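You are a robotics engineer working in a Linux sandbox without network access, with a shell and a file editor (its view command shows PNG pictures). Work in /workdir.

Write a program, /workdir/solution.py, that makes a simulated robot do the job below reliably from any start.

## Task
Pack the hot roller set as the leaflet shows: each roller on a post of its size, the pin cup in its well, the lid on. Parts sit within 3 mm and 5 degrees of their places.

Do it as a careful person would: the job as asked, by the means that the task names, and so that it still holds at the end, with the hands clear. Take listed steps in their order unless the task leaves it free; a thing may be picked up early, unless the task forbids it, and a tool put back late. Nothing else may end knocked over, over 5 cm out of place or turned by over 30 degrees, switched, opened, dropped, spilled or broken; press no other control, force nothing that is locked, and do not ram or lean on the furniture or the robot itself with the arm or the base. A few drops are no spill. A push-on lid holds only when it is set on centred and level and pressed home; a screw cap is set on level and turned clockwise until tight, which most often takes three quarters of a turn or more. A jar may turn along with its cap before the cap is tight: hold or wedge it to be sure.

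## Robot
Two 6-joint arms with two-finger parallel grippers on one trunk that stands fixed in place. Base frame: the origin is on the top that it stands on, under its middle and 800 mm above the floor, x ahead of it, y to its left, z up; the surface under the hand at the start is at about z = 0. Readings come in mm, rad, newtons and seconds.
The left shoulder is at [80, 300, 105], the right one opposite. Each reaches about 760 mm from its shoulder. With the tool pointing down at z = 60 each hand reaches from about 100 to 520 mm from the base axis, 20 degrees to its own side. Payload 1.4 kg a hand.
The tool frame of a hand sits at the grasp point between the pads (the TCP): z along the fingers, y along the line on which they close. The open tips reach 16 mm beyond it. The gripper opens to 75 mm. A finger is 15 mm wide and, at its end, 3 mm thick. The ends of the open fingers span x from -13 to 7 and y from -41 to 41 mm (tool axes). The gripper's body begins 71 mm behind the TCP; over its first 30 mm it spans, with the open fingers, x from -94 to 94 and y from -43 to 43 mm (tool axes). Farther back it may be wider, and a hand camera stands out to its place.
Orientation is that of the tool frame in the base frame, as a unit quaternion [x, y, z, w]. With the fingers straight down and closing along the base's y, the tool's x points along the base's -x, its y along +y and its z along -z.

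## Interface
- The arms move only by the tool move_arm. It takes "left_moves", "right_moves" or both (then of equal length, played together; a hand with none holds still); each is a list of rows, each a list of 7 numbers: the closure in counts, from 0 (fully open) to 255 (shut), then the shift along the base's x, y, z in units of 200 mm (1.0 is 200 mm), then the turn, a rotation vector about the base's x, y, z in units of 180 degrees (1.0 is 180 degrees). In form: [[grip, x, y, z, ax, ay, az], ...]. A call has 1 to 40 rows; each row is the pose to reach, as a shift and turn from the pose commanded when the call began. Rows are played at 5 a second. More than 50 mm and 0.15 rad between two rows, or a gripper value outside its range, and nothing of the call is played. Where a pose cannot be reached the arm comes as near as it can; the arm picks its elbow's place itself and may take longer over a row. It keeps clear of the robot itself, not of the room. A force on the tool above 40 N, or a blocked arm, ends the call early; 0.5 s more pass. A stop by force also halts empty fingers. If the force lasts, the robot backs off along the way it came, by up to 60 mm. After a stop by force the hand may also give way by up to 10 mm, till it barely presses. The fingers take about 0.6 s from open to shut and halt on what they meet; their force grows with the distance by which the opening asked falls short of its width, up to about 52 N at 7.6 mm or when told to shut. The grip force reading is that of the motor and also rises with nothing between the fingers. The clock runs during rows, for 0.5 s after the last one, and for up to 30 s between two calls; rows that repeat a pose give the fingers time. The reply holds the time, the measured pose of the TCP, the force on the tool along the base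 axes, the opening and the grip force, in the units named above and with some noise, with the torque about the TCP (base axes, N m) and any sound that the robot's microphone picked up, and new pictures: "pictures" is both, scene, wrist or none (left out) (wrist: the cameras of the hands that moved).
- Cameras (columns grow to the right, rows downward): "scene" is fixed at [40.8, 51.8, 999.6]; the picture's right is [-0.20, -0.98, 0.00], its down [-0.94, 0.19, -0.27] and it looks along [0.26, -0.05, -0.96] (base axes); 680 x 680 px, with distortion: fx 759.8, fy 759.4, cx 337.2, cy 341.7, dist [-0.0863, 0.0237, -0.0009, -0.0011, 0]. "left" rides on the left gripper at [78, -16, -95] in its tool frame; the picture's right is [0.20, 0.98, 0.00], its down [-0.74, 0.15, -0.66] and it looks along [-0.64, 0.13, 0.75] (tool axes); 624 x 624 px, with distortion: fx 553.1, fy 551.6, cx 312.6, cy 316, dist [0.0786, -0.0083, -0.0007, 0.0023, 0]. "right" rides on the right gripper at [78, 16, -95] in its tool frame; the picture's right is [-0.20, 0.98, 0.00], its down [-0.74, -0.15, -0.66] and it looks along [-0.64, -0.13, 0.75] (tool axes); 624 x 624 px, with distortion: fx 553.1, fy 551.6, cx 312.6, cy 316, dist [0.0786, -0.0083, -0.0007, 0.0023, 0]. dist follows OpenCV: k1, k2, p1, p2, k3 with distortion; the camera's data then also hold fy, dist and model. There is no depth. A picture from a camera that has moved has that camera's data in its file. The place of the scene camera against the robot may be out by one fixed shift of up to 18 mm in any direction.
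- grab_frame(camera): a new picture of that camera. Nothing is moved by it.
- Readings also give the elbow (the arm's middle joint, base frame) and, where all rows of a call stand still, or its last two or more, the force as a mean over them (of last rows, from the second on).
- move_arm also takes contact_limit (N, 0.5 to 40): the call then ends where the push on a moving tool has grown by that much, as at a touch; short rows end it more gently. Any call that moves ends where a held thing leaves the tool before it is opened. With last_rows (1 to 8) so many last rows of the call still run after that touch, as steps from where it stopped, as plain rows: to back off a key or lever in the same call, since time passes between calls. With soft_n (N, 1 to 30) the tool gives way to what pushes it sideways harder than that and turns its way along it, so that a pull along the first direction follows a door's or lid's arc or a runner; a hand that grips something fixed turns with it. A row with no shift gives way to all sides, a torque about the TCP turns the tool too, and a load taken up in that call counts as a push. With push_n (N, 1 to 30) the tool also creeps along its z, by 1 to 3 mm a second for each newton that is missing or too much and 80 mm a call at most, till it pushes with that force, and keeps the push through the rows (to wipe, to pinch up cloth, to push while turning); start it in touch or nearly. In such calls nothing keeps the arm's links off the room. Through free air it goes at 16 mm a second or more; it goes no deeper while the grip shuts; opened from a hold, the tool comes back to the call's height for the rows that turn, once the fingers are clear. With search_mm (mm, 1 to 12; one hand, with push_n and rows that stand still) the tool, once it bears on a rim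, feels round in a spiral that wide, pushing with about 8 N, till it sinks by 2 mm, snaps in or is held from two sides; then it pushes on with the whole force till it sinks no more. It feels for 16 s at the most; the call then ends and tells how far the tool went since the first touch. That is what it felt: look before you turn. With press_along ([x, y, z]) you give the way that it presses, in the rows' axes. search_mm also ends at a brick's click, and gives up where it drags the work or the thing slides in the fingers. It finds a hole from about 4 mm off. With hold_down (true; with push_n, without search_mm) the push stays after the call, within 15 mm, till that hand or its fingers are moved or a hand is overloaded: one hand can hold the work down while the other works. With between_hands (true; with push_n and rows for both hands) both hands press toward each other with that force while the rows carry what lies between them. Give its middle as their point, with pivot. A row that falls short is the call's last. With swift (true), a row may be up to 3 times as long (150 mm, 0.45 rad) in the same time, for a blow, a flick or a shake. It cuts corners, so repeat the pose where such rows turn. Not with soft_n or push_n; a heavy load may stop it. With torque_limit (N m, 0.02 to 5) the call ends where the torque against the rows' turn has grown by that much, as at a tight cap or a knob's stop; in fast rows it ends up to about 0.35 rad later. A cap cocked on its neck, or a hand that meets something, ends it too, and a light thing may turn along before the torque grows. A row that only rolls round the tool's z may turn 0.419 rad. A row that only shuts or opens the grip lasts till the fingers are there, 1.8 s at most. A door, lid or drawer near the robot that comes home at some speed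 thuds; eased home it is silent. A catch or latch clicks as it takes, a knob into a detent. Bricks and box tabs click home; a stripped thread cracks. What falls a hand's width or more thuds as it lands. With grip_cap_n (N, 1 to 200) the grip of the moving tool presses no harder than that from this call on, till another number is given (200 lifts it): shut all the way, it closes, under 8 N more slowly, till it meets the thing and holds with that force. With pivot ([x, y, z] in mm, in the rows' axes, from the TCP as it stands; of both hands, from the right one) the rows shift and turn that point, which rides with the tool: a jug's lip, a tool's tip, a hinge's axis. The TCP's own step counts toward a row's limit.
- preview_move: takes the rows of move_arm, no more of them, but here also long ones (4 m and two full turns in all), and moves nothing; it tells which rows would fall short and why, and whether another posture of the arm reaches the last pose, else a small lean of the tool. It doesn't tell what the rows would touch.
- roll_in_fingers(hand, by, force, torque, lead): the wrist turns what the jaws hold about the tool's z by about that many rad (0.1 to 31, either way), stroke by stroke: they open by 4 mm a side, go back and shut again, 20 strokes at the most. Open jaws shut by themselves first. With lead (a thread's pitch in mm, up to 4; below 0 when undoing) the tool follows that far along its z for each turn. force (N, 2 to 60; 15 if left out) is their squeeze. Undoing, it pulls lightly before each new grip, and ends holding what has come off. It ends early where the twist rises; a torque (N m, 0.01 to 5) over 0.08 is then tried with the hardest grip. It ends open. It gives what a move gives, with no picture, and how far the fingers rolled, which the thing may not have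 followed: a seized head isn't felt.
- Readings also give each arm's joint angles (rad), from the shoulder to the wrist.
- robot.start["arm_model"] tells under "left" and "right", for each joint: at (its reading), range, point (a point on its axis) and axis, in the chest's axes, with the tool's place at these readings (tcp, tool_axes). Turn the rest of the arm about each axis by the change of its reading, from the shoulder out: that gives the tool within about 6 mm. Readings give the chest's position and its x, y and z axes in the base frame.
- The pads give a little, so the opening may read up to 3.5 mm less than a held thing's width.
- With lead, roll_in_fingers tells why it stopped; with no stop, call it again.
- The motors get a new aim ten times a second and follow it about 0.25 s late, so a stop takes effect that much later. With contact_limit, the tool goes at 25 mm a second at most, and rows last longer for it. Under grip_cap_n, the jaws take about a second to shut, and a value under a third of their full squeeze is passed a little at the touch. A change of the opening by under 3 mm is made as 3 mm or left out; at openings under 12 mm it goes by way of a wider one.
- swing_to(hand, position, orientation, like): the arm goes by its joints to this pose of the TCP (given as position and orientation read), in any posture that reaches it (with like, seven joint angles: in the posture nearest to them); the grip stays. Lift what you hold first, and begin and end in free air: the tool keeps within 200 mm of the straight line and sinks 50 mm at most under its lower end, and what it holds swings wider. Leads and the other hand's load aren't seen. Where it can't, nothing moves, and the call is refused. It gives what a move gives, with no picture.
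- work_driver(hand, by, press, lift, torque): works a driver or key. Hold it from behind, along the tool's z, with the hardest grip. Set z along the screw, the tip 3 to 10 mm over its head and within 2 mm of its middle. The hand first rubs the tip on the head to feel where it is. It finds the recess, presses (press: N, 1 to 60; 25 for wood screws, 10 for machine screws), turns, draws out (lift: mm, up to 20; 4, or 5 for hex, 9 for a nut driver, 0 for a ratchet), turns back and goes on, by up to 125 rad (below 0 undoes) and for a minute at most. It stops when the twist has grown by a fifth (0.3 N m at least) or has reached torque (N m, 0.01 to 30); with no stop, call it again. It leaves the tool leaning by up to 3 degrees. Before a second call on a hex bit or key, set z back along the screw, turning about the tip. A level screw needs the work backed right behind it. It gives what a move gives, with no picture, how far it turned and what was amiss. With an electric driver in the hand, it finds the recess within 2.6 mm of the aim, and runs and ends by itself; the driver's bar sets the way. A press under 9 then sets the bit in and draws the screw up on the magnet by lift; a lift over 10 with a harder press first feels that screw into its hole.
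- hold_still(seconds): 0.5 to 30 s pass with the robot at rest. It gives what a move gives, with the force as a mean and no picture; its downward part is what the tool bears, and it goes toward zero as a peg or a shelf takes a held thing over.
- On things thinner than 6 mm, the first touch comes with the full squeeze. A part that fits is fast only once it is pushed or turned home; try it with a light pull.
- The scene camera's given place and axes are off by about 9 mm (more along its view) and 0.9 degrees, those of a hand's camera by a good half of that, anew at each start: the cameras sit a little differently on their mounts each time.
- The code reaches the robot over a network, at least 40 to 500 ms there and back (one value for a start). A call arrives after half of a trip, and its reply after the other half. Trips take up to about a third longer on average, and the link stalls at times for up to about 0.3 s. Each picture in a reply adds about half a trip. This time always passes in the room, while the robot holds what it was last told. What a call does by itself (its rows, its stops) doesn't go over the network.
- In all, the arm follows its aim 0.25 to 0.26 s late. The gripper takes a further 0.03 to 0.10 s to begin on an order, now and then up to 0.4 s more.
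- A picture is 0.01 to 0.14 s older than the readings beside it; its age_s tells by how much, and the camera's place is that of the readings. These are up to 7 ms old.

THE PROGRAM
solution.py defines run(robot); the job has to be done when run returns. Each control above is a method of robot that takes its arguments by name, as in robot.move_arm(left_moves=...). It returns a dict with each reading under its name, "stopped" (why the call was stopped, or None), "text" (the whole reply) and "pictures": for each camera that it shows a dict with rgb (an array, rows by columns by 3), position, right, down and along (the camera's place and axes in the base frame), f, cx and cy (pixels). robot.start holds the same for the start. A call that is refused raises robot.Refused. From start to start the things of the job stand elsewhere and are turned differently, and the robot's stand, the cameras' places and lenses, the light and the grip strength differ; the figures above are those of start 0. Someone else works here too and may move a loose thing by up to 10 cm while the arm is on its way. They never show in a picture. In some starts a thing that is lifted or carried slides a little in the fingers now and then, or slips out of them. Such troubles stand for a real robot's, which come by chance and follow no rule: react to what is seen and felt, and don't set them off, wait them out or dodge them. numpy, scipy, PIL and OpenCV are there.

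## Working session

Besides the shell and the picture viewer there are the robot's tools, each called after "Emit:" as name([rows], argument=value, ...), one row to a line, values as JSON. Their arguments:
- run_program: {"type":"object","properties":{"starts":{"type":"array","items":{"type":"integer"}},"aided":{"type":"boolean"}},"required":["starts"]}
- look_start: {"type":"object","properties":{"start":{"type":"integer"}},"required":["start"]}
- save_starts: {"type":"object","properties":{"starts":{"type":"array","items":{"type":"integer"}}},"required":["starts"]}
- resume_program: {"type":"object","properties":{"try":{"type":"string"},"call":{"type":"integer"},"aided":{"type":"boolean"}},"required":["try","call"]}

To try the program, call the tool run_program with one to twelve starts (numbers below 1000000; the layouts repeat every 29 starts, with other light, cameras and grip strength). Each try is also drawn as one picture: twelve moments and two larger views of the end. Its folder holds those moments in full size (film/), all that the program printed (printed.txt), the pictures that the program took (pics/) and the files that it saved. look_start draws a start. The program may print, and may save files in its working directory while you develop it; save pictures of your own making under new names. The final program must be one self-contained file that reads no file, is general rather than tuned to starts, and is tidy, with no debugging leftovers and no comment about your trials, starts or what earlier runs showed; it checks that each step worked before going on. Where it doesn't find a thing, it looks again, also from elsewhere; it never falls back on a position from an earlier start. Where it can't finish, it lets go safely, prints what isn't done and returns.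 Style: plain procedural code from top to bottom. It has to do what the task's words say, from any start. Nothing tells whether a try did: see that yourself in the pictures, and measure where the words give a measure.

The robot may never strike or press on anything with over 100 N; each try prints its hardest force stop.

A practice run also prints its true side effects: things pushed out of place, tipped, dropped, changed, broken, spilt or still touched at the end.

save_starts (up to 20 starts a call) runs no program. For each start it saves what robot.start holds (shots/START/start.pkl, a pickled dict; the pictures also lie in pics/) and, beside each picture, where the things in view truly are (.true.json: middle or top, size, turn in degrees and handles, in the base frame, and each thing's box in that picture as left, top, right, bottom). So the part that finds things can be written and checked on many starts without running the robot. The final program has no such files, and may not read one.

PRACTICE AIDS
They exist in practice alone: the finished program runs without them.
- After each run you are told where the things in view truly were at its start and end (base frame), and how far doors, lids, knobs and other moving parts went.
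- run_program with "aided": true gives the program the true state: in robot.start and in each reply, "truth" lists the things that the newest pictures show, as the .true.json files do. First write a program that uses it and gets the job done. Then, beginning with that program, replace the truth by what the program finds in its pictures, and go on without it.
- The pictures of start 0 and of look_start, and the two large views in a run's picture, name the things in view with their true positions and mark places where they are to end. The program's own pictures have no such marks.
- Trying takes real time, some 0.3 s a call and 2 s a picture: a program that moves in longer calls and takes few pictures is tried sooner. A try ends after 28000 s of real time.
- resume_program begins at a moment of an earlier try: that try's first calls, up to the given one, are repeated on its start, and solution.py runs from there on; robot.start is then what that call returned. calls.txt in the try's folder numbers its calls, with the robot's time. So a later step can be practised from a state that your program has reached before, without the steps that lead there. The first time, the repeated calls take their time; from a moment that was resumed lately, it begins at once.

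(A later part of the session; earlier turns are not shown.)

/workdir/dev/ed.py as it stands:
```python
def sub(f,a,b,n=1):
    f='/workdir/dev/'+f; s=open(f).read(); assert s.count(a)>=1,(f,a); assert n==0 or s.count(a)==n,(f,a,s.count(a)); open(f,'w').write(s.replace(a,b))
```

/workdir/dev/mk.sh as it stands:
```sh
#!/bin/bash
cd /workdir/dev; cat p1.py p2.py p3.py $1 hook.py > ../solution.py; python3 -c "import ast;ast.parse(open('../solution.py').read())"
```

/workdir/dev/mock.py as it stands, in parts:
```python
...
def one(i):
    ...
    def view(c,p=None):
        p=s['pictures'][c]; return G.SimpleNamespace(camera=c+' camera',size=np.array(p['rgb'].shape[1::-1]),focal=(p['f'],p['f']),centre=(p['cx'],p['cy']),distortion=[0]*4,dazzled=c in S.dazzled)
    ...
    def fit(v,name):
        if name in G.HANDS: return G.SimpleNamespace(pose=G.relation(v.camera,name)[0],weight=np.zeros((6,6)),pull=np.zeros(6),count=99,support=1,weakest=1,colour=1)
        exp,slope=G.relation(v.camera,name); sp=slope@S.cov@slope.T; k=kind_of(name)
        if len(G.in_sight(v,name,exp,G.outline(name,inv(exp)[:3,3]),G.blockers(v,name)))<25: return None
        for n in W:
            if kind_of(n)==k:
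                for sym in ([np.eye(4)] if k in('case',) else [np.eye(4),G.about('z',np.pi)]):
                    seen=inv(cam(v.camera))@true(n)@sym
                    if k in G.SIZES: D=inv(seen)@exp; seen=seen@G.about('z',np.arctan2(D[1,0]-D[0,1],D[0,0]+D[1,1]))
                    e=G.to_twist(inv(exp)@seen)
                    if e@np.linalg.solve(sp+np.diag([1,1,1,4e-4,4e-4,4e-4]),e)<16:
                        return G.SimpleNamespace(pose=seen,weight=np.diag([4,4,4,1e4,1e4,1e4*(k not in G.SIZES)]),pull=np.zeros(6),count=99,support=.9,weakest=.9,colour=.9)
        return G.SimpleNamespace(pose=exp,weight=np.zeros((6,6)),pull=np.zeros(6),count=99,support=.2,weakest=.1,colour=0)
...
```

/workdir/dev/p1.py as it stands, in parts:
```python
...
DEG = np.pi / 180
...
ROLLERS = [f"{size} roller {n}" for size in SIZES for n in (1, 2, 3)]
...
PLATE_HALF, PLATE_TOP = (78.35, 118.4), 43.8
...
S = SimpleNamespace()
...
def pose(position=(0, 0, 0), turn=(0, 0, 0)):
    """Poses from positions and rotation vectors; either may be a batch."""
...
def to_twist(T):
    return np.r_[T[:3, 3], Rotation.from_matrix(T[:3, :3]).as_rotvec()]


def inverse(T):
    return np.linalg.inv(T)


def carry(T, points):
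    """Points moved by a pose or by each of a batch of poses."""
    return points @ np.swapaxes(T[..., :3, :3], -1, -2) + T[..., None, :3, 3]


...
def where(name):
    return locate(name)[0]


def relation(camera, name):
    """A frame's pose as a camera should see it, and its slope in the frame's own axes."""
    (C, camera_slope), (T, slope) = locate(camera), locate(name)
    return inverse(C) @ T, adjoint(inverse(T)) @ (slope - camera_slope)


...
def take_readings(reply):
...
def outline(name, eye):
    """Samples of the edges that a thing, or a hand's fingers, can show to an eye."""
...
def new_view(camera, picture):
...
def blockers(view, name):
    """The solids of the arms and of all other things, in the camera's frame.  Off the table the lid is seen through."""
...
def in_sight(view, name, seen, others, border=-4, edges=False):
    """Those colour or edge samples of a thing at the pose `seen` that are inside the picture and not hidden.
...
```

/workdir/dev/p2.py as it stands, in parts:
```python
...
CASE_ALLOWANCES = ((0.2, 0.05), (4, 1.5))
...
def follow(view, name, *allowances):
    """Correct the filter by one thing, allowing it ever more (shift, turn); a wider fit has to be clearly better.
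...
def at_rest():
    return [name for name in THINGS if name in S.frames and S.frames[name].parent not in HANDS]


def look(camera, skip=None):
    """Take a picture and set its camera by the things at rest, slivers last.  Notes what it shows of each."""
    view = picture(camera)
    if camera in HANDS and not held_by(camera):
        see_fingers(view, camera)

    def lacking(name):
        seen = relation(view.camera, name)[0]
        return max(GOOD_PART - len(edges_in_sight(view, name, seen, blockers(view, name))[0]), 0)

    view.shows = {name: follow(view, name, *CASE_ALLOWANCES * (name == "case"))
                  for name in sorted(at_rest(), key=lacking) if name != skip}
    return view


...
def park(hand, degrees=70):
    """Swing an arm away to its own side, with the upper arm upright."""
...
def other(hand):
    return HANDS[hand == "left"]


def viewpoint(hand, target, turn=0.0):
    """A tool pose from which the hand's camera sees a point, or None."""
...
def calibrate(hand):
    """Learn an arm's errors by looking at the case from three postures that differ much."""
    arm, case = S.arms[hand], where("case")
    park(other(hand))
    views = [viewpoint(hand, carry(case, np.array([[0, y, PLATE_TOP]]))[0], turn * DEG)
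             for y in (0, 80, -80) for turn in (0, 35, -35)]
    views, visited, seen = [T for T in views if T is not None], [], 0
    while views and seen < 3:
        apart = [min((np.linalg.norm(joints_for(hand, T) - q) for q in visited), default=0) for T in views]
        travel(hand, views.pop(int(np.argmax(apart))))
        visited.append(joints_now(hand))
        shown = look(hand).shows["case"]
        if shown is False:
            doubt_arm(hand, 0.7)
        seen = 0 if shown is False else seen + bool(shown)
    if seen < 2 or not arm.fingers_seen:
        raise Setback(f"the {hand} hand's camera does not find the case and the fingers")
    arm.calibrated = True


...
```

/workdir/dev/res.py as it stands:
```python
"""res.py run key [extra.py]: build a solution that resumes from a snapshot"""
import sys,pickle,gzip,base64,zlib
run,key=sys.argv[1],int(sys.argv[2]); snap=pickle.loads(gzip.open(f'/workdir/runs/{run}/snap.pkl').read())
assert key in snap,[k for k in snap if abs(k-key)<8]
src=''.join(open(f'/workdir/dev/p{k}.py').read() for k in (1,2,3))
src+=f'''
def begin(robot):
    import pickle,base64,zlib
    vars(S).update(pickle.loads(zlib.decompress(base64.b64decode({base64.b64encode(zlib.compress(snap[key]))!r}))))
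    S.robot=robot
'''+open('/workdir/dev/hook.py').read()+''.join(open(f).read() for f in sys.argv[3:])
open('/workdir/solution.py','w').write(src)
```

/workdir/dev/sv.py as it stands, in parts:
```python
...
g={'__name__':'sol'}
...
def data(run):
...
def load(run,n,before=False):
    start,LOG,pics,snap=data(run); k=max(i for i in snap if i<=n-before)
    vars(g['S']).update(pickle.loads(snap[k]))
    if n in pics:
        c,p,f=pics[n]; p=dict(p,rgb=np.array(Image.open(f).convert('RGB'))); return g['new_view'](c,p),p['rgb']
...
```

```bash
cd /workdir/dev; python3 - <<'E'
from ed import sub
sub('p2.py','''    view.shows = {name: follow(view, name, *CASE_ALLOWANCES * (name == "case"))
                  for name in sorted(at_rest(), key=lacking) if name != skip}
''','''    names = ["case"] if view.dazzled else sorted(at_rest(), key=lacking)
    view.shows = {name: follow(view, name, *CASE_ALLOWANCES * (name == "case")) for name in names if name != skip}
''')
sub('mock.py','G.in_sight(v,name,exp,G.outline(name,inv(exp)[:3,3]),G.blockers(v,name))','G.in_sight(v,name,exp,G.blockers(v,name),edges=True)')
E
cat > t_daz2.py <<'E'
from sv import *
import time
G=g['SimpleNamespace'](**g); S=G.S
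run=sys.argv[1]; show=[int(a) for a in sys.argv[2:]]; start,LOG,pics,snap=data(run)
first=min(pics); load(run,first,True); ims=[]; lab=[]
for n in range(first,max(show)+1):
    k,a,r=LOG[n-1]
    if k=='move_arm': G.take_readings(r)
    if n in pics and pics[n][0]=='right':
        old=pickle.loads(snap[n])['frames']
        if 'cup' in old: S.frames['cup']=old['cup']
        c,p,f=pics[n]; rgb=np.array(Image.open(f).convert('RGB')); v=G.new_view(c,dict(p,rgb=rgb))
        T=G.relation(c,'case')[0]; t=time.time(); m=G.fit(v,'case'); ok=G.follow(v,'case',*G.CASE_ALLOWANCES)
        d=G.to_twist(G.inverse(G.relation(c,'case')[0]@G.pose((0,-84,50)))@T@G.pose((0,-84,50)))
        print(n,ok,m and f"{m.count}/{m.support:.2f}/{m.weakest:.2f}/{m.colour or 0:.2f}",d[:3].round(1),np.degrees(d[3:]).round(1),G.where('case')[:3,3].round(1),round(time.time()-t,1))
        if n in show: ims.append(g['overlay'](v,rgb)); lab.append(str(n))
g['sheet'](ims,3,size=520,labels=lab)
E
export OMP_NUM_THREADS=1 OPENBLAS_NUM_THREADS=1; python3 t_daz2.py 041_start27 4 8 17 30 34 51 81 85 102; python3 t_daz2.py 038_start27 4 6 8 10 14 112 114 116 >/tmp/o.txt; cat /tmp/o.txt;  python3 t_daz2.py 041_start27 4 8 17 30 34 51 81 85 102 > /dev/null
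```

```text
4 True 138/0.58/0.56/0.66 [-1.5 -5.1  6.4] [-1.9  0.4 -0.8] [ 305.1 -148.4    4.9] 1.6
5 True 151/0.60/0.58/0.69 [-0.  -0.   0.1] [-0.  0. -0.] [ 305.1 -148.4    4.9] 0.8
7 True 75/0.67/0.62/0.71 [-2.5  0.2  1.4] [ 0.1  0.2 -0. ] [ 304.9 -148.4    4.9] 1.1
8 True 85/0.69/0.66/0.71 [ 0.1 -0.1  0.2] [-0. -0. -0.] [ 304.9 -148.4    4.9] 0.7
10 True 195/0.56/0.51/0.68 [4.7 0.5 0.2] [ 0.5 -0.   0.1] [ 303.7 -147.7    4.9] 1.2
11 True 240/0.62/0.58/0.70 [-0.1  0.1 -0. ] [0.1 0.  0. ] [ 303.8 -147.7    4.9] 0.9
13 True 43/0.69/0.60/0.71 [ 0.7 -3.2  1.8] [-0.2  0.  -0. ] [ 304.7 -147.6    4.9] 1.1
14 True 67/0.74/0.69/0.73 [0.1 0.  0.1] [-0.  0.  0.] [ 304.7 -147.6    4.9] 0.8
16 True 243/0.58/0.56/0.74 [-0.7 -0.6 -0.4] [-0.   0.2 -0. ] [ 304.6 -147.6    4.9] 1.4
17 True 236/0.58/0.56/0.74 [ 0.   0.  -0.1] [0. 0. 0.] [ 304.6 -147.5    4.9] 0.9
19 None None [-0.  0.  0.] [-0. -0. -0.] [ 304.6 -147.5    4.9] 0.2
21 None None [ 0.  0. -0.] [ 0. -0. -0.] [ 304.6 -147.5    4.9] 0.2
30 True 75/0.66/0.59/0.70 [1.5 1.8 0.9] [ 0.2 -0.3 -0.2] [ 304.  -147.5    4.9] 1.1
32 True 69/0.71/0.68/0.66 [ 0.5 -0.3 -0.5] [-0.1 -0.1 -0. ] [ 303.8 -147.2    4.9] 1.1
34 True 59/0.77/0.74/0.66 [0.1 0.1 0. ] [-0.1 -0.   0.1] [ 303.8 -147.2    4.9] 0.8
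38 True 55/0.78/0.70/0.70 [-0.2 -0.1 -0.1] [-0.1  0.   0. ] [ 303.9 -147.1    4.9] 0.8
42 True 69/0.75/0.69/0.81 [ 0.2  0.2 -0.2] [-0.  -0.   0.1] [ 303.9 -147.2    4.9] 0.8
46 True 57/0.74/0.64/0.80 [ 0.5  0.3 -0.5] [ 0. -0.  0.] [ 303.7 -147.4    4.9] 0.8
51 True 67/0.76/0.71/0.75 [-0.8  0.1 -0.1] [-0.1  0.1  0.1] [ 304.  -147.4    4.9] 0.9
56 None 55/0.47/0.30/0.74 [-0.  0. -0.] [-0. -0. -0.] [ 304.  -147.4    4.9] 0.8
60 True 54/0.80/0.75/0.70 [ 0.4 -0.  -0.4] [-0. -0. -0.] [ 303.9 -147.4    4.9] 1.1
64 True 59/0.77/0.73/0.73 [ 0.5 -0.4 -0.2] [-0. -0. -0.] [ 303.7 -147.2    4.9] 0.8
69 None None [-0. -0.  0.] [ 0. -0. -0.] [ 303.7 -147.2    4.9] 0.2
75 None None [0. 0. 0.] [-0.  0. -0.] [ 303.7 -147.2    4.9] 0.2
81 True 94/0.67/0.64/0.69 [ 0.1 -0.   0. ] [ 0.  -0.  -0.2] [ 303.7 -147.2    4.9] 1.2
83 True 83/0.71/0.67/0.67 [0.1 0.2 0.2] [ 0. -0. -0.] [ 303.7 -147.3    4.9] 0.8
85 True 57/0.78/0.75/0.64 [0.  0.4 0. ] [0.  0.  0.1] [ 303.8 -147.5    4.9] 0.8
89 True 73/0.74/0.72/0.69 [0.1 0.1 0. ] [ 0. -0.  0.] [ 303.7 -147.6    4.9] 0.8
94 True 60/0.78/0.71/0.60 [-0.1 -0.5 -0.4] [-0.1  0.   0. ] [ 303.7 -147.4    4.9] 0.8
102 True 61/0.74/0.70/0.70 [ 0.3  0.4 -0.2] [-0.  -0.   0.1] [ 303.7 -147.6    4.9] 0.8
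4 True 66/0.58/0.51/0.69 [-11.4   0.1   7.5] [ 0.7 -0.5 -3.4] [ 306.6 -147.3    4.9] 1.4
6 False 405/0.39/0.39/0.61 [-0.  0.  0.] [ 0. -0. -0.] [ 306.6 -147.3    4.9] 2.1
8 False 254/0.40/0.37/0.64 [ 0.  0. -0.] [ 0. -0.  0.] [ 306.6 -147.3    4.9] 2.1
10 None 51/0.55/0.49/0.67 [ 0.  0. -0.] [ 0. -0.  0.] [ 306.6 -147.3    4.9] 1.2
12 None 27/0.43/0.40/0.58 [-0.  0. -0.] [-0.  0. -0.] [ 306.6 -147.3    4.9] 1.1
14 False 377/0.38/0.38/0.64 [ 0.  0. -0.] [-0.  0.  0.] [ 306.6 -147.3    4.9] 2.1
17 None None [ 0.  0. -0.] [ 0. -0.  0.] [ 306.6 -147.3    4.9] 0.2
29 None None [-0.  0.  0.] [-0.  0. -0.] [ 306.6 -147.3    4.9] 0.2
39 None None [0. 0. 0.] [0. 0. 0.] [ 306.6 -147.3    4.9] 0.2
49 None None [-0.  0.  0.] [ 0. -0. -0.] [ 306.6 -147.3    4.9] 0.3
60 None None [ 0. -0.  0.] [ 0. -0. -0.] [ 306.6 -147.3    4.9] 0.2
63 None None [-0.  0.  0.] [ 0.  0. -0.] [ 306.6 -147.3    4.9] 0.2
90 None None [-0.  0. -0.] [ 0. -0. -0.] [ 306.6 -147.3    4.9] 0.2
92 None None [ 0. -0. -0.] [ 0. -0. -0.] [ 306.6 -147.3    4.9] 0.2
97 None None [-0. -0. -0.] [ 0. -0.  0.] [ 306.6 -147.3    4.9] 0.2
112 False 200/0.27/0.23/0.55 [0. 0. 0.] [ 0.  0. -0.] [ 306.6 -147.3    4.9] 2.1
114 True 147/0.48/0.42/0.66 [-0.2 -0.3 -5.8] [-0.3  1.   0.9] [ 305.8 -147.5    4.9] 1.4
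116 False 217/0.36/0.35/0.73 [ 0.  0. -0.] [-0.  0.  0.] [ 305.8 -147.5    4.9] 1.7
```

View /tmp/a.png

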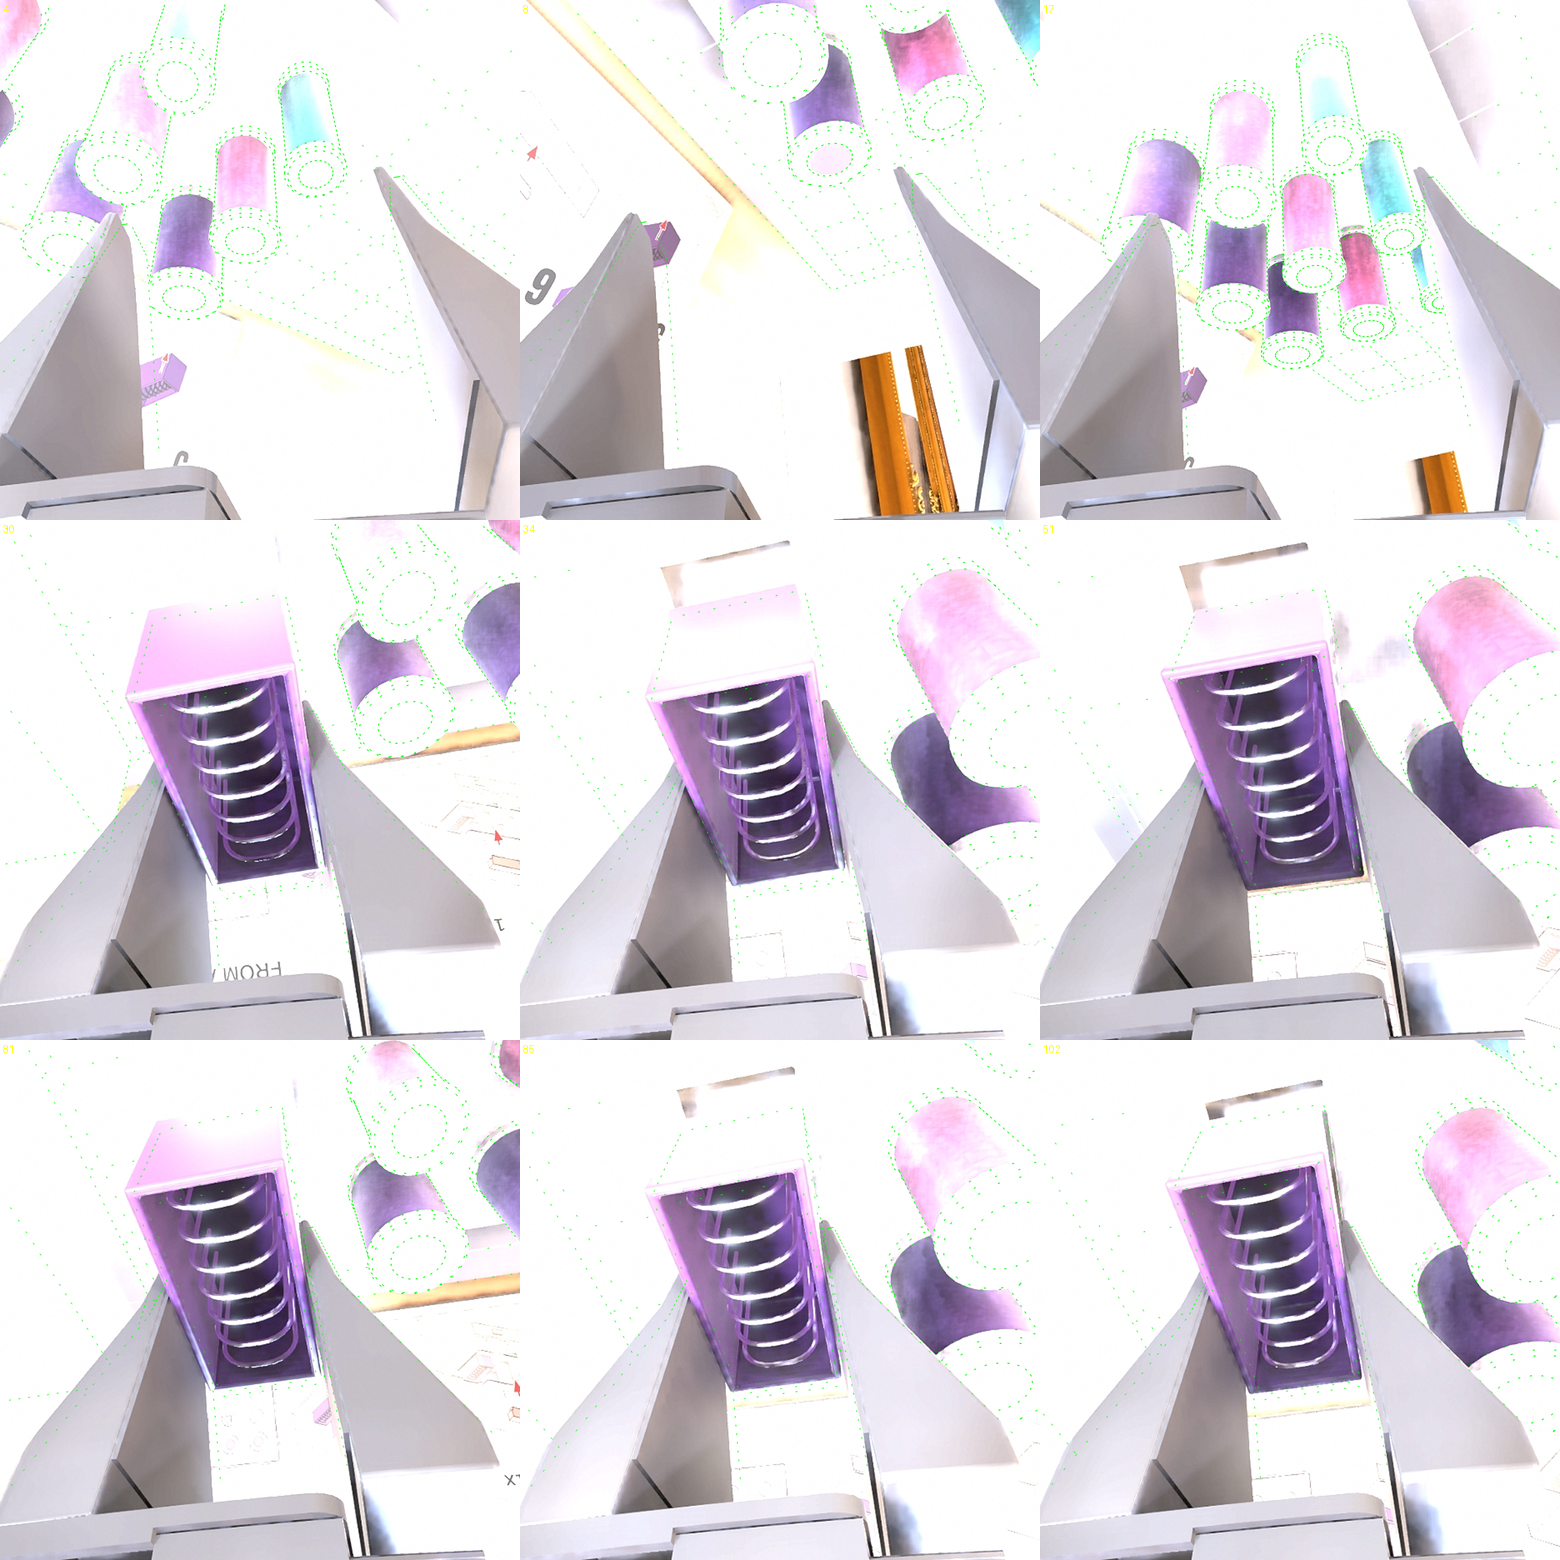

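```bash
cd /workdir/dev; python3 res.py 037_start27 203
```

```text
(no output)
```

Emit:
resume_program(try="037_start27", call=203)

```text
start 27: the program ran to its end; ended at 611 s after 71 calls; force stops 0; side effects: none; picture: runs/042_start27/film.png
truly, at the start (base frame, mm): roller case middle [303.0, -150.0, 52.0], turned -90.0 degrees; large hair roller middle [223.0, 40.0, 36.0], turned -90.0 degrees; large hair roller middle [303.0, 180.0, 36.0], turned -90.0 degrees; large hair roller middle [383.0, 110.0, 36.0], turned -90.0 degrees; medium hair roller middle [108.0, -87.0, 31.0], turned 29.0 degrees; medium hair roller middle [303.0, 40.0, 36.0], turned -90.0 degrees; medium hair roller middle [383.0, 180.0, 36.0], turned -90.0 degrees; small hair roller middle [223.0, 180.0, 36.0], turned -90.0 degrees; small hair roller middle [383.0, 40.0, 36.0], turned -90.0 degrees; small hair roller middle [303.0, 110.0, 36.0], turned -90.0 degrees; pin cup middle [119.0, 75.0, 23.0], turned 76.0 degrees; clear roller lid middle [303.0, -415.0, 58.0], turned 180.0 degrees; grey work mat middle [303.0, -150.0, 3.0], turned -90.0 degrees; roller leaflet middle [567.0, -150.0, 133.0], turned -90.0 degrees
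truly, at the end (base frame, mm): roller case middle [303.0, -150.0, 52.0], turned -90.0 degrees; large hair roller middle [347.0, -120.0, 80.0], turned -90.0 degrees; large hair roller middle [347.0, -175.0, 80.0], turned -100.0 degrees; large hair roller middle [347.0, -65.0, 80.0], turned -110.0 degrees; medium hair roller middle [299.0, -176.0, 80.0], turned 68.0 degrees; medium hair roller middle [299.0, -65.0, 80.0], turned -121.0 degrees; medium hair roller middle [299.0, -120.0, 80.0], turned -151.0 degrees; small hair roller middle [257.0, -65.0, 80.0], turned -170.0 degrees; small hair roller middle [257.0, -120.0, 80.0], turned -140.0 degrees; small hair roller middle [257.0, -175.0, 80.0], turned -120.0 degrees; pin cup middle [303.0, -233.0, 69.0], turned 90.0 degrees; clear roller lid middle [303.0, -149.0, 94.0], turned -90.0 degrees; polish lid middle [230.0, -790.0, 15.0], turned -90.0 degrees; polish tin middle [230.0, -790.0, 8.0], turned -90.0 degrees; polish dauber middle [220.0, -880.0, 37.0], turned -90.0 degrees; shoe brush middle [325.0, -850.0, 20.0], turned -85.0 degrees
The set is packed.
calls 71 pics 16 packed 11 setbacks 0
```

```bash
cd /workdir/dev; grep -v "travel\|glide\|settle" ../runs/042_start27/trace.txt | cut -c1-150 | head -80
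```

```text
[0] plan cup [124.   79.3   1.7] right cost 51.7 gap 9 pitch 0 None
[4] look right ok ce BAD 
[6] look right ok ce BAD 
[8] look right ok ce BAD 
[8] plan cup [122.8  79.3   1.7] right cost 51.4 gap 9 pitch 0 None
[10] look right ok  BAD 
[10] follow cup True cp:131/.58/.43/1.0 None [123.1  77.7   2.4  -3.9   1.3 165.5]
[14] grip (0, 18) F[0.7 0.9 0.6] w33.4 t453.3
[15] == take cup None [None, 'cup']
[17] look right ok ce BAD 
[17] follow cup True cp:107/.53/.51/1.0 right [ 0.3 -1.9 31.7  2.3  0.7 -0.1]
[19] look right ok ce BAD 
[19] follow cup True cp:106/.54/.52/1.0 right [ 0.1 -2.  31.7  2.5  0.8 -0.2]
[21] look right ok ce BAD 
[21] follow cup True cp:77/.54/.52/1.0 right [ 1.3 -2.  31.4  1.4  1.5 -0.1]
[23]   DIP [-1.2  0.1  1.3 -0.   0.5 -0.4] F[2.1 0.7 0.2] w33.4 t471.5
[25] grip (40.6,) F[ 0.8 -0.4  0.1] w40.7 t474.1
[30] grip (75.0,) F[-0.6  2.2 -0.7] w74.9 t493.7
[31] look left ok ce mt l1 l2 l3 m2 m3 s2 m1 BAD 
[31] follow cup True cp:107/.78/.66/1.0 case [   0.6  -84.4   41.6    1.6   -0.8 -179.8]
[31] == seat cup True [None, None]
[33] stock left camera missing  True packed 10
[33] plan lid [ 301.4 -414.2    4.7] right cost 53.8 gap 9 pitch 20 None
[37] look scene ok ce mt l1 l2 l3 m1 m2 m3 s1 s2 s3 cp BAD 
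[37] follow lid True ld:140/.76/.67/.4 None [ 326.4 -429.6    4.7    0.     0.1   -0.2]
[37] == take lid None [None, None]
[41] stock left camera missing  True packed 10
[41] plan lid [ 326.3 -429.5    4.7] right cost 53.8 gap 9 pitch 20 None
[45] look scene ok ce mt l1 l2 l3 m1 m2 m3 s1 s2 s3 cp BAD 
[45] follow lid True ld:139/.72/.69/.5 None [ 326.4 -429.4    4.7    0.2    0.2   -0.3]
[48] grip (0, 45) F[-0.9  0.6 -0.9] w17.9 t548.9
[49] == take lid None [None, 'lid']
[51] look scene ok ce mt l2 m1 s1 s2 s3 m2 l1 cp BAD 
[51] follow lid True ld:155/.82/.79/.7 right [ 33.9   0.3  96.1 -19.8   0.    0. ]
[53] look scene ok ce mt l2 m1 m2 s1 s2 s3 m3 BAD 
[53] follow lid True ld:120/.85/.84/.6 right [ 35.2   0.1  94.4 -19.6  -0.4  -0.2]
[55] look scene ok ce mt l2 m1 s1 s2 s3 m2 m3 BAD 
[55] follow lid True ld:121/.78/.76/.6 right [ 33.7   0.2  96.6 -18.9  -0.1   0.3]
[59]   DIP [ 0.6 -0.1  0.2 -0.1 -0.3  0.2] F[ 3.2 -0.7  0.2] w17.9 t571.6
[63] grip (24.9,) F[ 0.3 -0.1  0.7] w24.7 t578.6
[69] look left ok ce mt l3 m2 s1 s2 s3 cp m3 BAD l1:135/.55/.53/.5 l2:139/.53/.52/.5 m1:130/.54/.50/.9
[69] follow lid True ld:143/.84/.79/.3 case [-0.3  0.5 34.9  0.  -0.  90.1]
[69] == seat lid True [None, None]
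[71] packed 11 cpu 19 {'case': [303.6, -148.3, 5.0, -0.0, 0.1, -0.2], 'cup': [302.9, -232.6, 48.1, -0.0, 1.1, 179.8], 'lid': [303.6, -148.3, 41.1, 0.0
```

```bash
cd /workdir/dev; python3 - <<'E'
from ed import sub
sub('p2.py','''    """Learn an arm's errors by looking at the case from three postures that differ much."""
    arm, case = S.arms[hand], where("case")
    park(other(hand))
    views = [viewpoint(hand, carry(case, np.array([[0, y, PLATE_TOP]]))[0], turn * DEG)
             for y in (0, 80, -80) for turn in (0, 35, -35)]
''','''    """Learn an arm's errors by looking at the case, in glare at the rollers, from three postures that differ much."""
    arm, marks = S.arms[hand], np.array([where(name)[:3, 3] for name in (ROLLERS if hand in S.dazzled else ["case"])])
    middle = min(marks, key=lambda mark: np.linalg.norm(marks - mark, axis=1).sum())
    park(other(hand))
    views = [viewpoint(hand, middle + (0, y, PLATE_TOP), turn * DEG) for y in (0, 80, -80) for turn in (0, 35, -35)]
''')
E
cat > daz.py <<'E'


# ---- development: artificial overexposure of one hand camera
def _daz(p): return dict(p, rgb=np.clip(p['rgb'].astype(np.float32) * _GAIN[0], 0, 255).astype(np.uint8))
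_GAIN = [2.8]
class _DazRobot:
    def __init__(s, r, hand):
        s.r, s.hand, s.Refused = r, hand, r.Refused
        _GAIN[0] = 330 / np.percentile(r.start['pictures'][hand]['rgb'].min(2), 50) * 1.25
        print('gain', round(_GAIN[0], 2), hand)
        s.start = dict(r.start, pictures={c: _daz(p) if c == hand else p for c, p in r.start['pictures'].items()})
    def __getattr__(s, k): return getattr(s.r, k)
    def grab_frame(s, camera):
        r = s.r.grab_frame(camera=camera)
        return dict(r, pictures={c: _daz(p) if c == s.hand else p for c, p in r['pictures'].items()})
_run1 = run
def run(robot):
    _run1(_DazRobot(robot, 'left' if int(abs(robot.start['left_position'][0]) * 10) % 2 else 'right'))
E
python3 - <<'E'
import numpy as np,pickle,glob
for i in (27,0,1,2,3,5,8):
    s=pickle.load(open(f'/workdir/shots/{i}/start.pkl','rb'))
    print(i,[(h,np.percentile(s['pictures'][h]['rgb'].min(2),[10,30,50,70]).tolist()) for h in ('left','right')], int(abs(s['left_position'][0]) * 10) % 2)
E
```

```text
27 [('left', [59.0, 96.0, 114.0, 125.0]), ('right', [200.0, 253.0, 254.0, 255.0])] 0
0 [('left', [44.0, 72.0, 82.0, 89.0]), ('right', [41.0, 57.0, 120.0, 134.0])] 1
1 [('left', [41.0, 64.0, 78.0, 89.0]), ('right', [45.0, 64.0, 95.0, 137.0])] 0
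2 [('left', [41.0, 74.0, 93.0, 103.0]), ('right', [48.0, 81.0, 102.0, 141.0])] 0
3 [('left', [53.0, 88.0, 111.0, 128.0]), ('right', [56.0, 86.0, 111.0, 150.0])] 1
5 [('left', [43.0, 64.0, 75.0, 89.0]), ('right', [29.0, 48.0, 73.0, 139.0])] 0
8 [('left', [36.0, 64.0, 79.0, 88.0]), ('right', [43.0, 78.0, 93.0, 122.0])] 1
```

```bash
cd /workdir/dev; sed -i "s|_GAIN\[0\] = 330 / np.percentile(r.start\['pictures'\]\[hand\]\['rgb'\].min(2), 50) \* 1.25|_GAIN[0] = min(3.6, 260 / np.percentile(r.start['pictures'][hand]['rgb'].min(2), 30))|" daz.py; ./mk.sh daz.py; grep -n "_GAIN\[0\] =" ../solution.py
```

```text
1726:        _GAIN[0] = min(3.6, 260 / np.percentile(r.start['pictures'][hand]['rgb'].min(2), 30))
```

Emit:
run_program(starts=[0,2,3])

```text
start 0: the program ran to its end; ended at 570 s after 244 calls; force stops 0; side effects: none; picture: runs/043_start0/film.png
truly, at the start (base frame, mm): roller case middle [303.0, -100.0, 52.0], turned -90.0 degrees; large hair roller middle [223.0, 90.0, 36.0], turned -90.0 degrees; large hair roller middle [303.0, 230.0, 36.0], turned -90.0 degrees; large hair roller middle [383.0, 160.0, 36.0], turned -90.0 degrees; medium hair roller middle [223.0, 160.0, 36.0], turned -90.0 degrees; medium hair roller middle [303.0, 90.0, 36.0], turned -90.0 degrees; medium hair roller middle [383.0, 230.0, 36.0], turned -90.0 degrees; small hair roller middle [223.0, 230.0, 36.0], turned -90.0 degrees; small hair roller middle [383.0, 90.0, 36.0], turned -90.0 degrees; small hair roller middle [303.0, 160.0, 36.0], turned -90.0 degrees; pin cup middle [181.0, -30.0, 25.0], turned -180.0 degrees; clear roller lid middle [303.0, -365.0, 58.0], turned -180.0 degrees; grey work mat middle [303.0, -100.0, 3.0], turned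 -90.0 degrees; roller leaflet middle [567.0, -100.0, 133.0], turned -90.0 degrees
truly, at the end (base frame, mm): roller case middle [303.0, -100.0, 52.0], turned -90.0 degrees; large hair roller middle [347.0, -70.0, 80.0], turned -101.0 degrees; large hair roller middle [348.0, -125.0, 80.0], turned -31.0 degrees; large hair roller middle [347.0, -15.0, 80.0], turned -121.0 degrees; medium hair roller middle [299.0, -125.0, 80.0], turned -141.0 degrees; medium hair roller middle [299.0, -69.0, 80.0], turned -101.0 degrees; medium hair roller middle [299.0, -15.0, 80.0], turned 140.0 degrees; small hair roller middle [257.0, -125.0, 80.0], turned -141.0 degrees; small hair roller middle [257.0, -70.0, 80.0], turned -90.0 degrees; small hair roller middle [257.0, -15.0, 80.0], turned -130.0 degrees; pin cup middle [304.0, -184.0, 69.0], turned 90.0 degrees; clear roller lid middle [303.0, -100.0, 94.0], turned -90.0 degrees; polish lid middle [230.0, -740.0, 15.0], turned -90.0 degrees; polish tin middle [230.0, -740.0, 8.0], turned -90.0 degrees; polish dauber middle [220.0, -830.0, 37.0], turned -90.0 degrees; shoe brush middle [325.0, -800.0, 20.0], turned -85.0 degrees
gain 3.6 left
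The set is packed.
calls 244 pics 61 packed 11 setbacks 0

start 2: the program ran to its end; ended at 754 s after 368 calls; force stops 0; side effects: none; picture: runs/043_start2/film.png
truly, at the start (base frame, mm): roller case middle [303.0, -150.0, 52.0], turned -90.0 degrees; large hair roller middle [223.0, 40.0, 36.0], turned -90.0 degrees; large hair roller middle [303.0, 180.0, 36.0], turned -90.0 degrees; large hair roller middle [383.0, 110.0, 36.0], turned -90.0 degrees; medium hair roller middle [223.0, 110.0, 36.0], turned -90.0 degrees; medium hair roller middle [303.0, 40.0, 36.0], turned -90.0 degrees; medium hair roller middle [383.0, 180.0, 36.0], turned -90.0 degrees; small hair roller middle [223.0, 180.0, 36.0], turned -90.0 degrees; small hair roller middle [383.0, 40.0, 36.0], turned -90.0 degrees; small hair roller middle [303.0, 110.0, 36.0], turned -90.0 degrees; pin cup middle [106.0, 39.0, 20.0], turned -86.0 degrees; clear roller lid middle [303.0, -415.0, 58.0], turned -180.0 degrees; grey work mat middle [303.0, -150.0, 3.0], turned -90.0 degrees; roller leaflet middle [567.0, -150.0, 133.0], turned -90.0 degrees
truly, at the end (base frame, mm): roller case middle [303.0, -150.0, 52.0], turned -90.0 degrees; large hair roller middle [347.0, -65.0, 80.0], turned -80.0 degrees; large hair roller middle [347.0, -175.0, 80.0], turned -100.0 degrees; large hair roller middle [347.0, -120.0, 80.0], turned -140.0 degrees; medium hair roller middle [299.0, -175.0, 80.0], turned -90.0 degrees; medium hair roller middle [299.0, -65.0, 80.0], turned -71.0 degrees; medium hair roller middle [299.0, -120.0, 80.0], turned -153.0 degrees; small hair roller middle [257.0, -64.0, 80.0], turned -120.0 degrees; small hair roller middle [257.0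, -175.0, 80.0], turned -119.0 degrees; small hair roller middle [257.0, -120.0, 80.0], turned -140.0 degrees; pin cup middle [303.0, -233.0, 69.0], turned 90.0 degrees; clear roller lid middle [304.0, -149.0, 94.0], turned -90.0 degrees; polish lid middle [230.0, -790.0, 15.0], turned -90.0 degrees; polish tin middle [230.0, -790.0, 8.0], turned -90.0 degrees; polish dauber middle [220.0, -880.0, 37.0], turned -90.0 degrees; shoe brush middle [325.0, -850.0, 20.0], turned -85.0 degrees
gain 3.21 right
Setback: the case is not where it was
Setback: the lid is not where it was
The set is packed.
calls 368 pics 78 packed 11 setbacks 2

start 3: the program ran to its end; ended at 500 s after 245 calls; force stops 0; side effects: none; picture: runs/043_start3/film.png
truly, at the start (base frame, mm): roller case middle [303.0, -150.0, 52.0], turned -90.0 degrees; large hair roller middle [223.0, 40.0, 36.0], turned -90.0 degrees; large hair roller middle [303.0, 180.0, 36.0], turned -90.0 degrees; large hair roller middle [383.0, 110.0, 36.0], turned -90.0 degrees; medium hair roller middle [111.0, 34.0, 14.0], turned -82.0 degrees; medium hair roller middle [303.0, 40.0, 36.0], turned -90.0 degrees; medium hair roller middle [383.0, 180.0, 36.0], turned -90.0 degrees; small hair roller middle [223.0, 180.0, 36.0], turned -90.0 degrees; small hair roller middle [383.0, 40.0, 36.0], turned -90.0 degrees; small hair roller middle [303.0, 110.0, 36.0], turned -90.0 degrees; pin cup middle [181.0, -80.0, 25.0], turned -180.0 degrees; clear roller lid middle [303.0, -415.0, 58.0], turned -180.0 degrees; grey work mat middle [303.0, -150.0, 3.0], turned -90.0 degrees; roller leaflet middle [567.0, -150.0, 133.0], turned -90.0 degrees
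truly, at the end (base frame, mm): roller case middle [303.0, -150.0, 52.0], turned -90.0 degrees; large hair roller middle [347.0, -120.0, 80.0], turned -141.0 degrees; large hair roller middle [347.0, -65.0, 80.0], turned -111.0 degrees; large hair roller middle [347.0, -175.0, 80.0], turned -121.0 degrees; medium hair roller middle [299.0, -175.0, 80.0], turned -174.0 degrees; medium hair roller middle [299.0, -119.0, 80.0], turned -141.0 degrees; medium hair roller middle [299.0, -65.0, 80.0], turned -111.0 degrees; small hair roller middle [257.0, -175.0, 80.0], turned -141.0 degrees; small hair roller middle [257.0, -120.0, 80.0], turned -101.0 degrees; small hair roller middle [257.0, -65.0, 80.0], turned -61.0 degrees; pin cup middle [304.0, -234.0, 69.0], turned 90.0 degrees; clear roller lid middle [304.0, -149.0, 94.0], turned -90.0 degrees; polish lid middle [230.0, -790.0, 15.0], turned -90.0 degrees; polish tin middle [230.0, -790.0, 8.0], turned -90.0 degrees; polish dauber middle [220.0, -880.0, 37.0], turned -90.0 degrees; shoe brush middle [325.0, -850.0, 20.0], turned -85.0 degrees
gain 2.95 left
The set is packed.
calls 245 pics 59 packed 11 setbacks 0
```

```bash
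cd /workdir/dev; for r in 0 3 2; do python3 -c "
import gzip,pickle,sys
from types import SimpleNamespace
s=pickle.loads(gzip.open('/workdir/runs/043_start$r/snap.pkl').read()); S=pickle.loads(s[max(s)]); print($r,S['dazzled'],{h:a.calibrated for h,a in S['arms'].items()})"; grep -c "travel left" ../runs/043_start$r/trace.txt; done; grep -v "travel\|glide\|settle" ../runs/043_start2/trace.txt | cut -c1-150 | tail -75
```

```text
0 ['left'] {'left': True, 'right': True}
7
3 ['left'] {'left': False, 'right': True}
1
2 ['right'] {'left': True, 'right': True}
45
[224] == take cup None [None, 'cup']
[227] look right ok ce BAD 
[227] follow cup True cp:120/.77/.74/1.0 right [ 4.4 -0.5 31.  -8.4  0.  -0.2]
[229] look right ok ce BAD 
[229] follow cup True cp:121/.77/.74/1.0 right [ 4.4 -0.5 30.9 -8.4  0.  -0.1]
[231] look right ok ce BAD 
[231] follow cup True cp:120/.67/.59/.9 right [ 4.3 -0.5 30.9 -8.3  0.1 -0.1]
[232]   DIP [-0.8 -1.4  2.3 -0.4  0.2  0. ] F[ 1.2  0.7 -0.3] w33.6 t452.0
[234] grip (40.6,) F[-2.4 -0.2 -1.1] w40.7 t454.3
[239] grip (75.0,) F[-1.   3.3 -3.1] w74.9 t473.6
[240] look left ok ce mt l1 l2 l3 m1 m3 s2 m2 BAD ld:96/.27/.17/.4
[240] follow cup True cp:111/.76/.64/.9 case [  0.2 -83.2  44.6  -0.1   0.3 179.6]
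[240] == seat cup True [None, None]
[242] stock left camera missing  True packed 10
[242] plan lid [ 307.5 -417.4    5.1] right cost 54.1 gap 9 pitch 20 None
[246] look scene ok ce mt l1 l2 l3 m1 m2 m3 s1 s2 s3 cp BAD 
[246] follow lid False ld:129/.46/.36/.5 None [ 300.3 -418.7    5.1    0.3    0.2   -0.3]
[246] SETBACK in take the lid is not where it was
[246] RECOVERED
[250] find left camera ld[326,-474,5]
[250] stock left camera missing  True packed 10
[250] SEARCHED
[252] stock left camera missing  True packed 10
[252] plan lid [ 326.2 -473.7    4.9] right cost 54.4 gap 9 pitch 15 None
[256] look scene ok ce mt l1 l2 l3 m1 m2 m3 s1 s2 s3 cp BAD 
[256] follow lid True ld:165/.78/.69/.7 None [ 324.3 -473.2    4.9    0.3    0.2  177.4]
[260] grip (0, 45) F[-0.9  0.1 -0.1] w17.9 t536.3
[261] == take lid None [None, 'lid']
[261] == seat lid False [None, 'lid']
[263] look scene ok ce mt l1 l2 l3 m1 m2 m3 s1 s2 s3 cp BAD 
[263] follow lid True ld:99/.63/.38/.7 right [ 25.8  -0.8  98.7 -14.9  -0.2  -0. ]
[266] grip (24.9,) F[ 0.  -0.3 -0.7] w24.9 t544.4
[267] == set_down lid None [None, None]
[271] stock left camera missing  True packed 10
[271] plan lid [ 324.3 -473.2    4.9] right cost 54.5 gap 9 pitch 15 None
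[275] look scene ok ce mt l1 l2 l3 m1 m2 m3 s1 s2 s3 cp BAD 
[275] follow lid True ld:166/.79/.67/.7 None [ 323.6 -472.3    4.8    0.3   -0.1  177.3]
[279] grip (0, 45) F[-0.3  0.   0.5] w17.9 t584.4
[280] == take lid None [None, 'lid']
[280] == seat lid False [None, 'lid']
[282] look scene ok ce mt l1 l2 l3 m1 m2 m3 s1 s2 s3 cp BAD 
[282] follow lid True ld:122/.63/.36/.7 right [ 26.6  -0.5  98.7 -15.2  -0.1   0.1]
[285] grip (24.9,) F[-0.6  0.3 -0.9] w24.9 t592.5
[286] == set_down lid None [None, None]
[290] stock left camera missing  True packed 10
[290] plan lid [ 323.6 -472.3    4.8] right cost 56.7 gap 9 pitch 35 None
[294] look scene ok ce mt l1 l2 l3 m1 m2 m3 s1 s2 s3 cp BAD 
[294] follow lid True ld:172/.75/.73/.7 None [ 322.5 -471.1    4.8    0.4   -0.2  177.4]
[298] grip (0, 45) F[-1.1  0.9  0.4] w17.9 t630.6
[299] == take lid None [None, 'lid']
[301] look scene ok mt l1 l2 m1 m2 m3 s1 s2 s3 cp BAD ce:223/.57/.47/.8
[301] follow lid True ld:172/.71/.59/.5 right [ 59.7   0.7  82.6 -37.3  -0.7   0.4]
[303] look scene ok ce mt l1 l2 m1 m2 m3 s1 s2 s3 cp BAD 
[303] follow lid True ld:200/.76/.69/.5 right [ 60.9  -0.1  80.8 -37.8  -0.4   0.7]
[305] look scene ok ce mt l1 l2 m2 m3 s1 s2 s3 m1 cp BAD 
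[305] follow lid True ld:179/.72/.63/.4 right [ 60.9   0.   80.  -39.3  -0.4   1. ]
[314]   DIP [-2.3 -0.2  5.2  0.2  0.6 -0.5] F[3.  0.2 2.9] w17.7 t658.1
[316] look scene ok ce mt l1 l2 m2 m3 s1 s2 s3 m1 BAD 
[316] follow lid True ld:212/.71/.66/.5 right [ 64.5   1.3  76.5 -41.6  -0.9   0.6]
[325]   DIP [-2.2 -0.8  4.7 -0.   0.5 -0.2] F[ 3.1 -0.4  2.8] w17.7 t672.3
[327] look scene ok ce mt l1 l2 m2 m3 s1 s2 s3 m1 cp BAD 
[327] follow lid True ld:185/.71/.61/.5 right [ 67.1   1.4  73.  -43.7  -1.    0.6]
[332]   DIP [-5.8 -1.7  4.3  0.   1.5 -0.4] F[ 0.9  0.1 -0.4] w17.7 t682.1
[334] look scene ok ce mt l1 l2 m2 m3 s1 s2 s3 m1 cp BAD 
[334] follow lid True ld:195/.78/.75/.5 right [ 72.6   2.3  68.  -47.9  -1.5   0.4]
[343]   DIP [-1.5  0.7  4.8  0.5  0.6 -0.5] F[1.  0.5 3.3] w17.7 t696.5
[345] look scene ok ce mt BAD l1:132/.25/.23/.5 s1:145/.32/.27/.2 l2:114/.25/.16/.4 m2:138/.35/.30/.4 m3:123/.32/.27/.4 s2:130/.36/.32/.1 s3:145/.37/.
[345] follow lid True ld:184/.77/.69/.5 right [ 76.1   2.2  65.2 -49.6  -1.6   0.3]
[354]   DIP [ 6.  -2.   0.6 -0.3 -1.1 -0.6] F[ 3.1 -3.5  1.8] w17.7 t711.3
[358] grip (24.9,) F[-1.4 -0.6 -1.2] w24.9 t717.8
[364] look left ok ce mt BAD l1:139/.20/.17/.6 s1:137/.28/.24/.4 cp:109/.26/.15/.4 l2:142/.19/.17/.5 l3:121/.17/.16/.6 m2:120/.26/.22/.7 m3:106/.29/.2
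[364] follow lid True ld:152/.81/.74/.6 case [ -0.8  -5.1  35.    0.7   1.9 -90.1]
[364] == seat lid True [None, None]
[366] stock left camera missing  True packed 11
[368] packed 11 cpu 101 {'case': [302.7, -153.4, 4.7, 0.0, 0.1, 0.0], 'cup': [303.0, -237.1, 47.7, 0.0, -0.3, -180.0], 'lid': [303.2, -155.8, 39.5, -0
```

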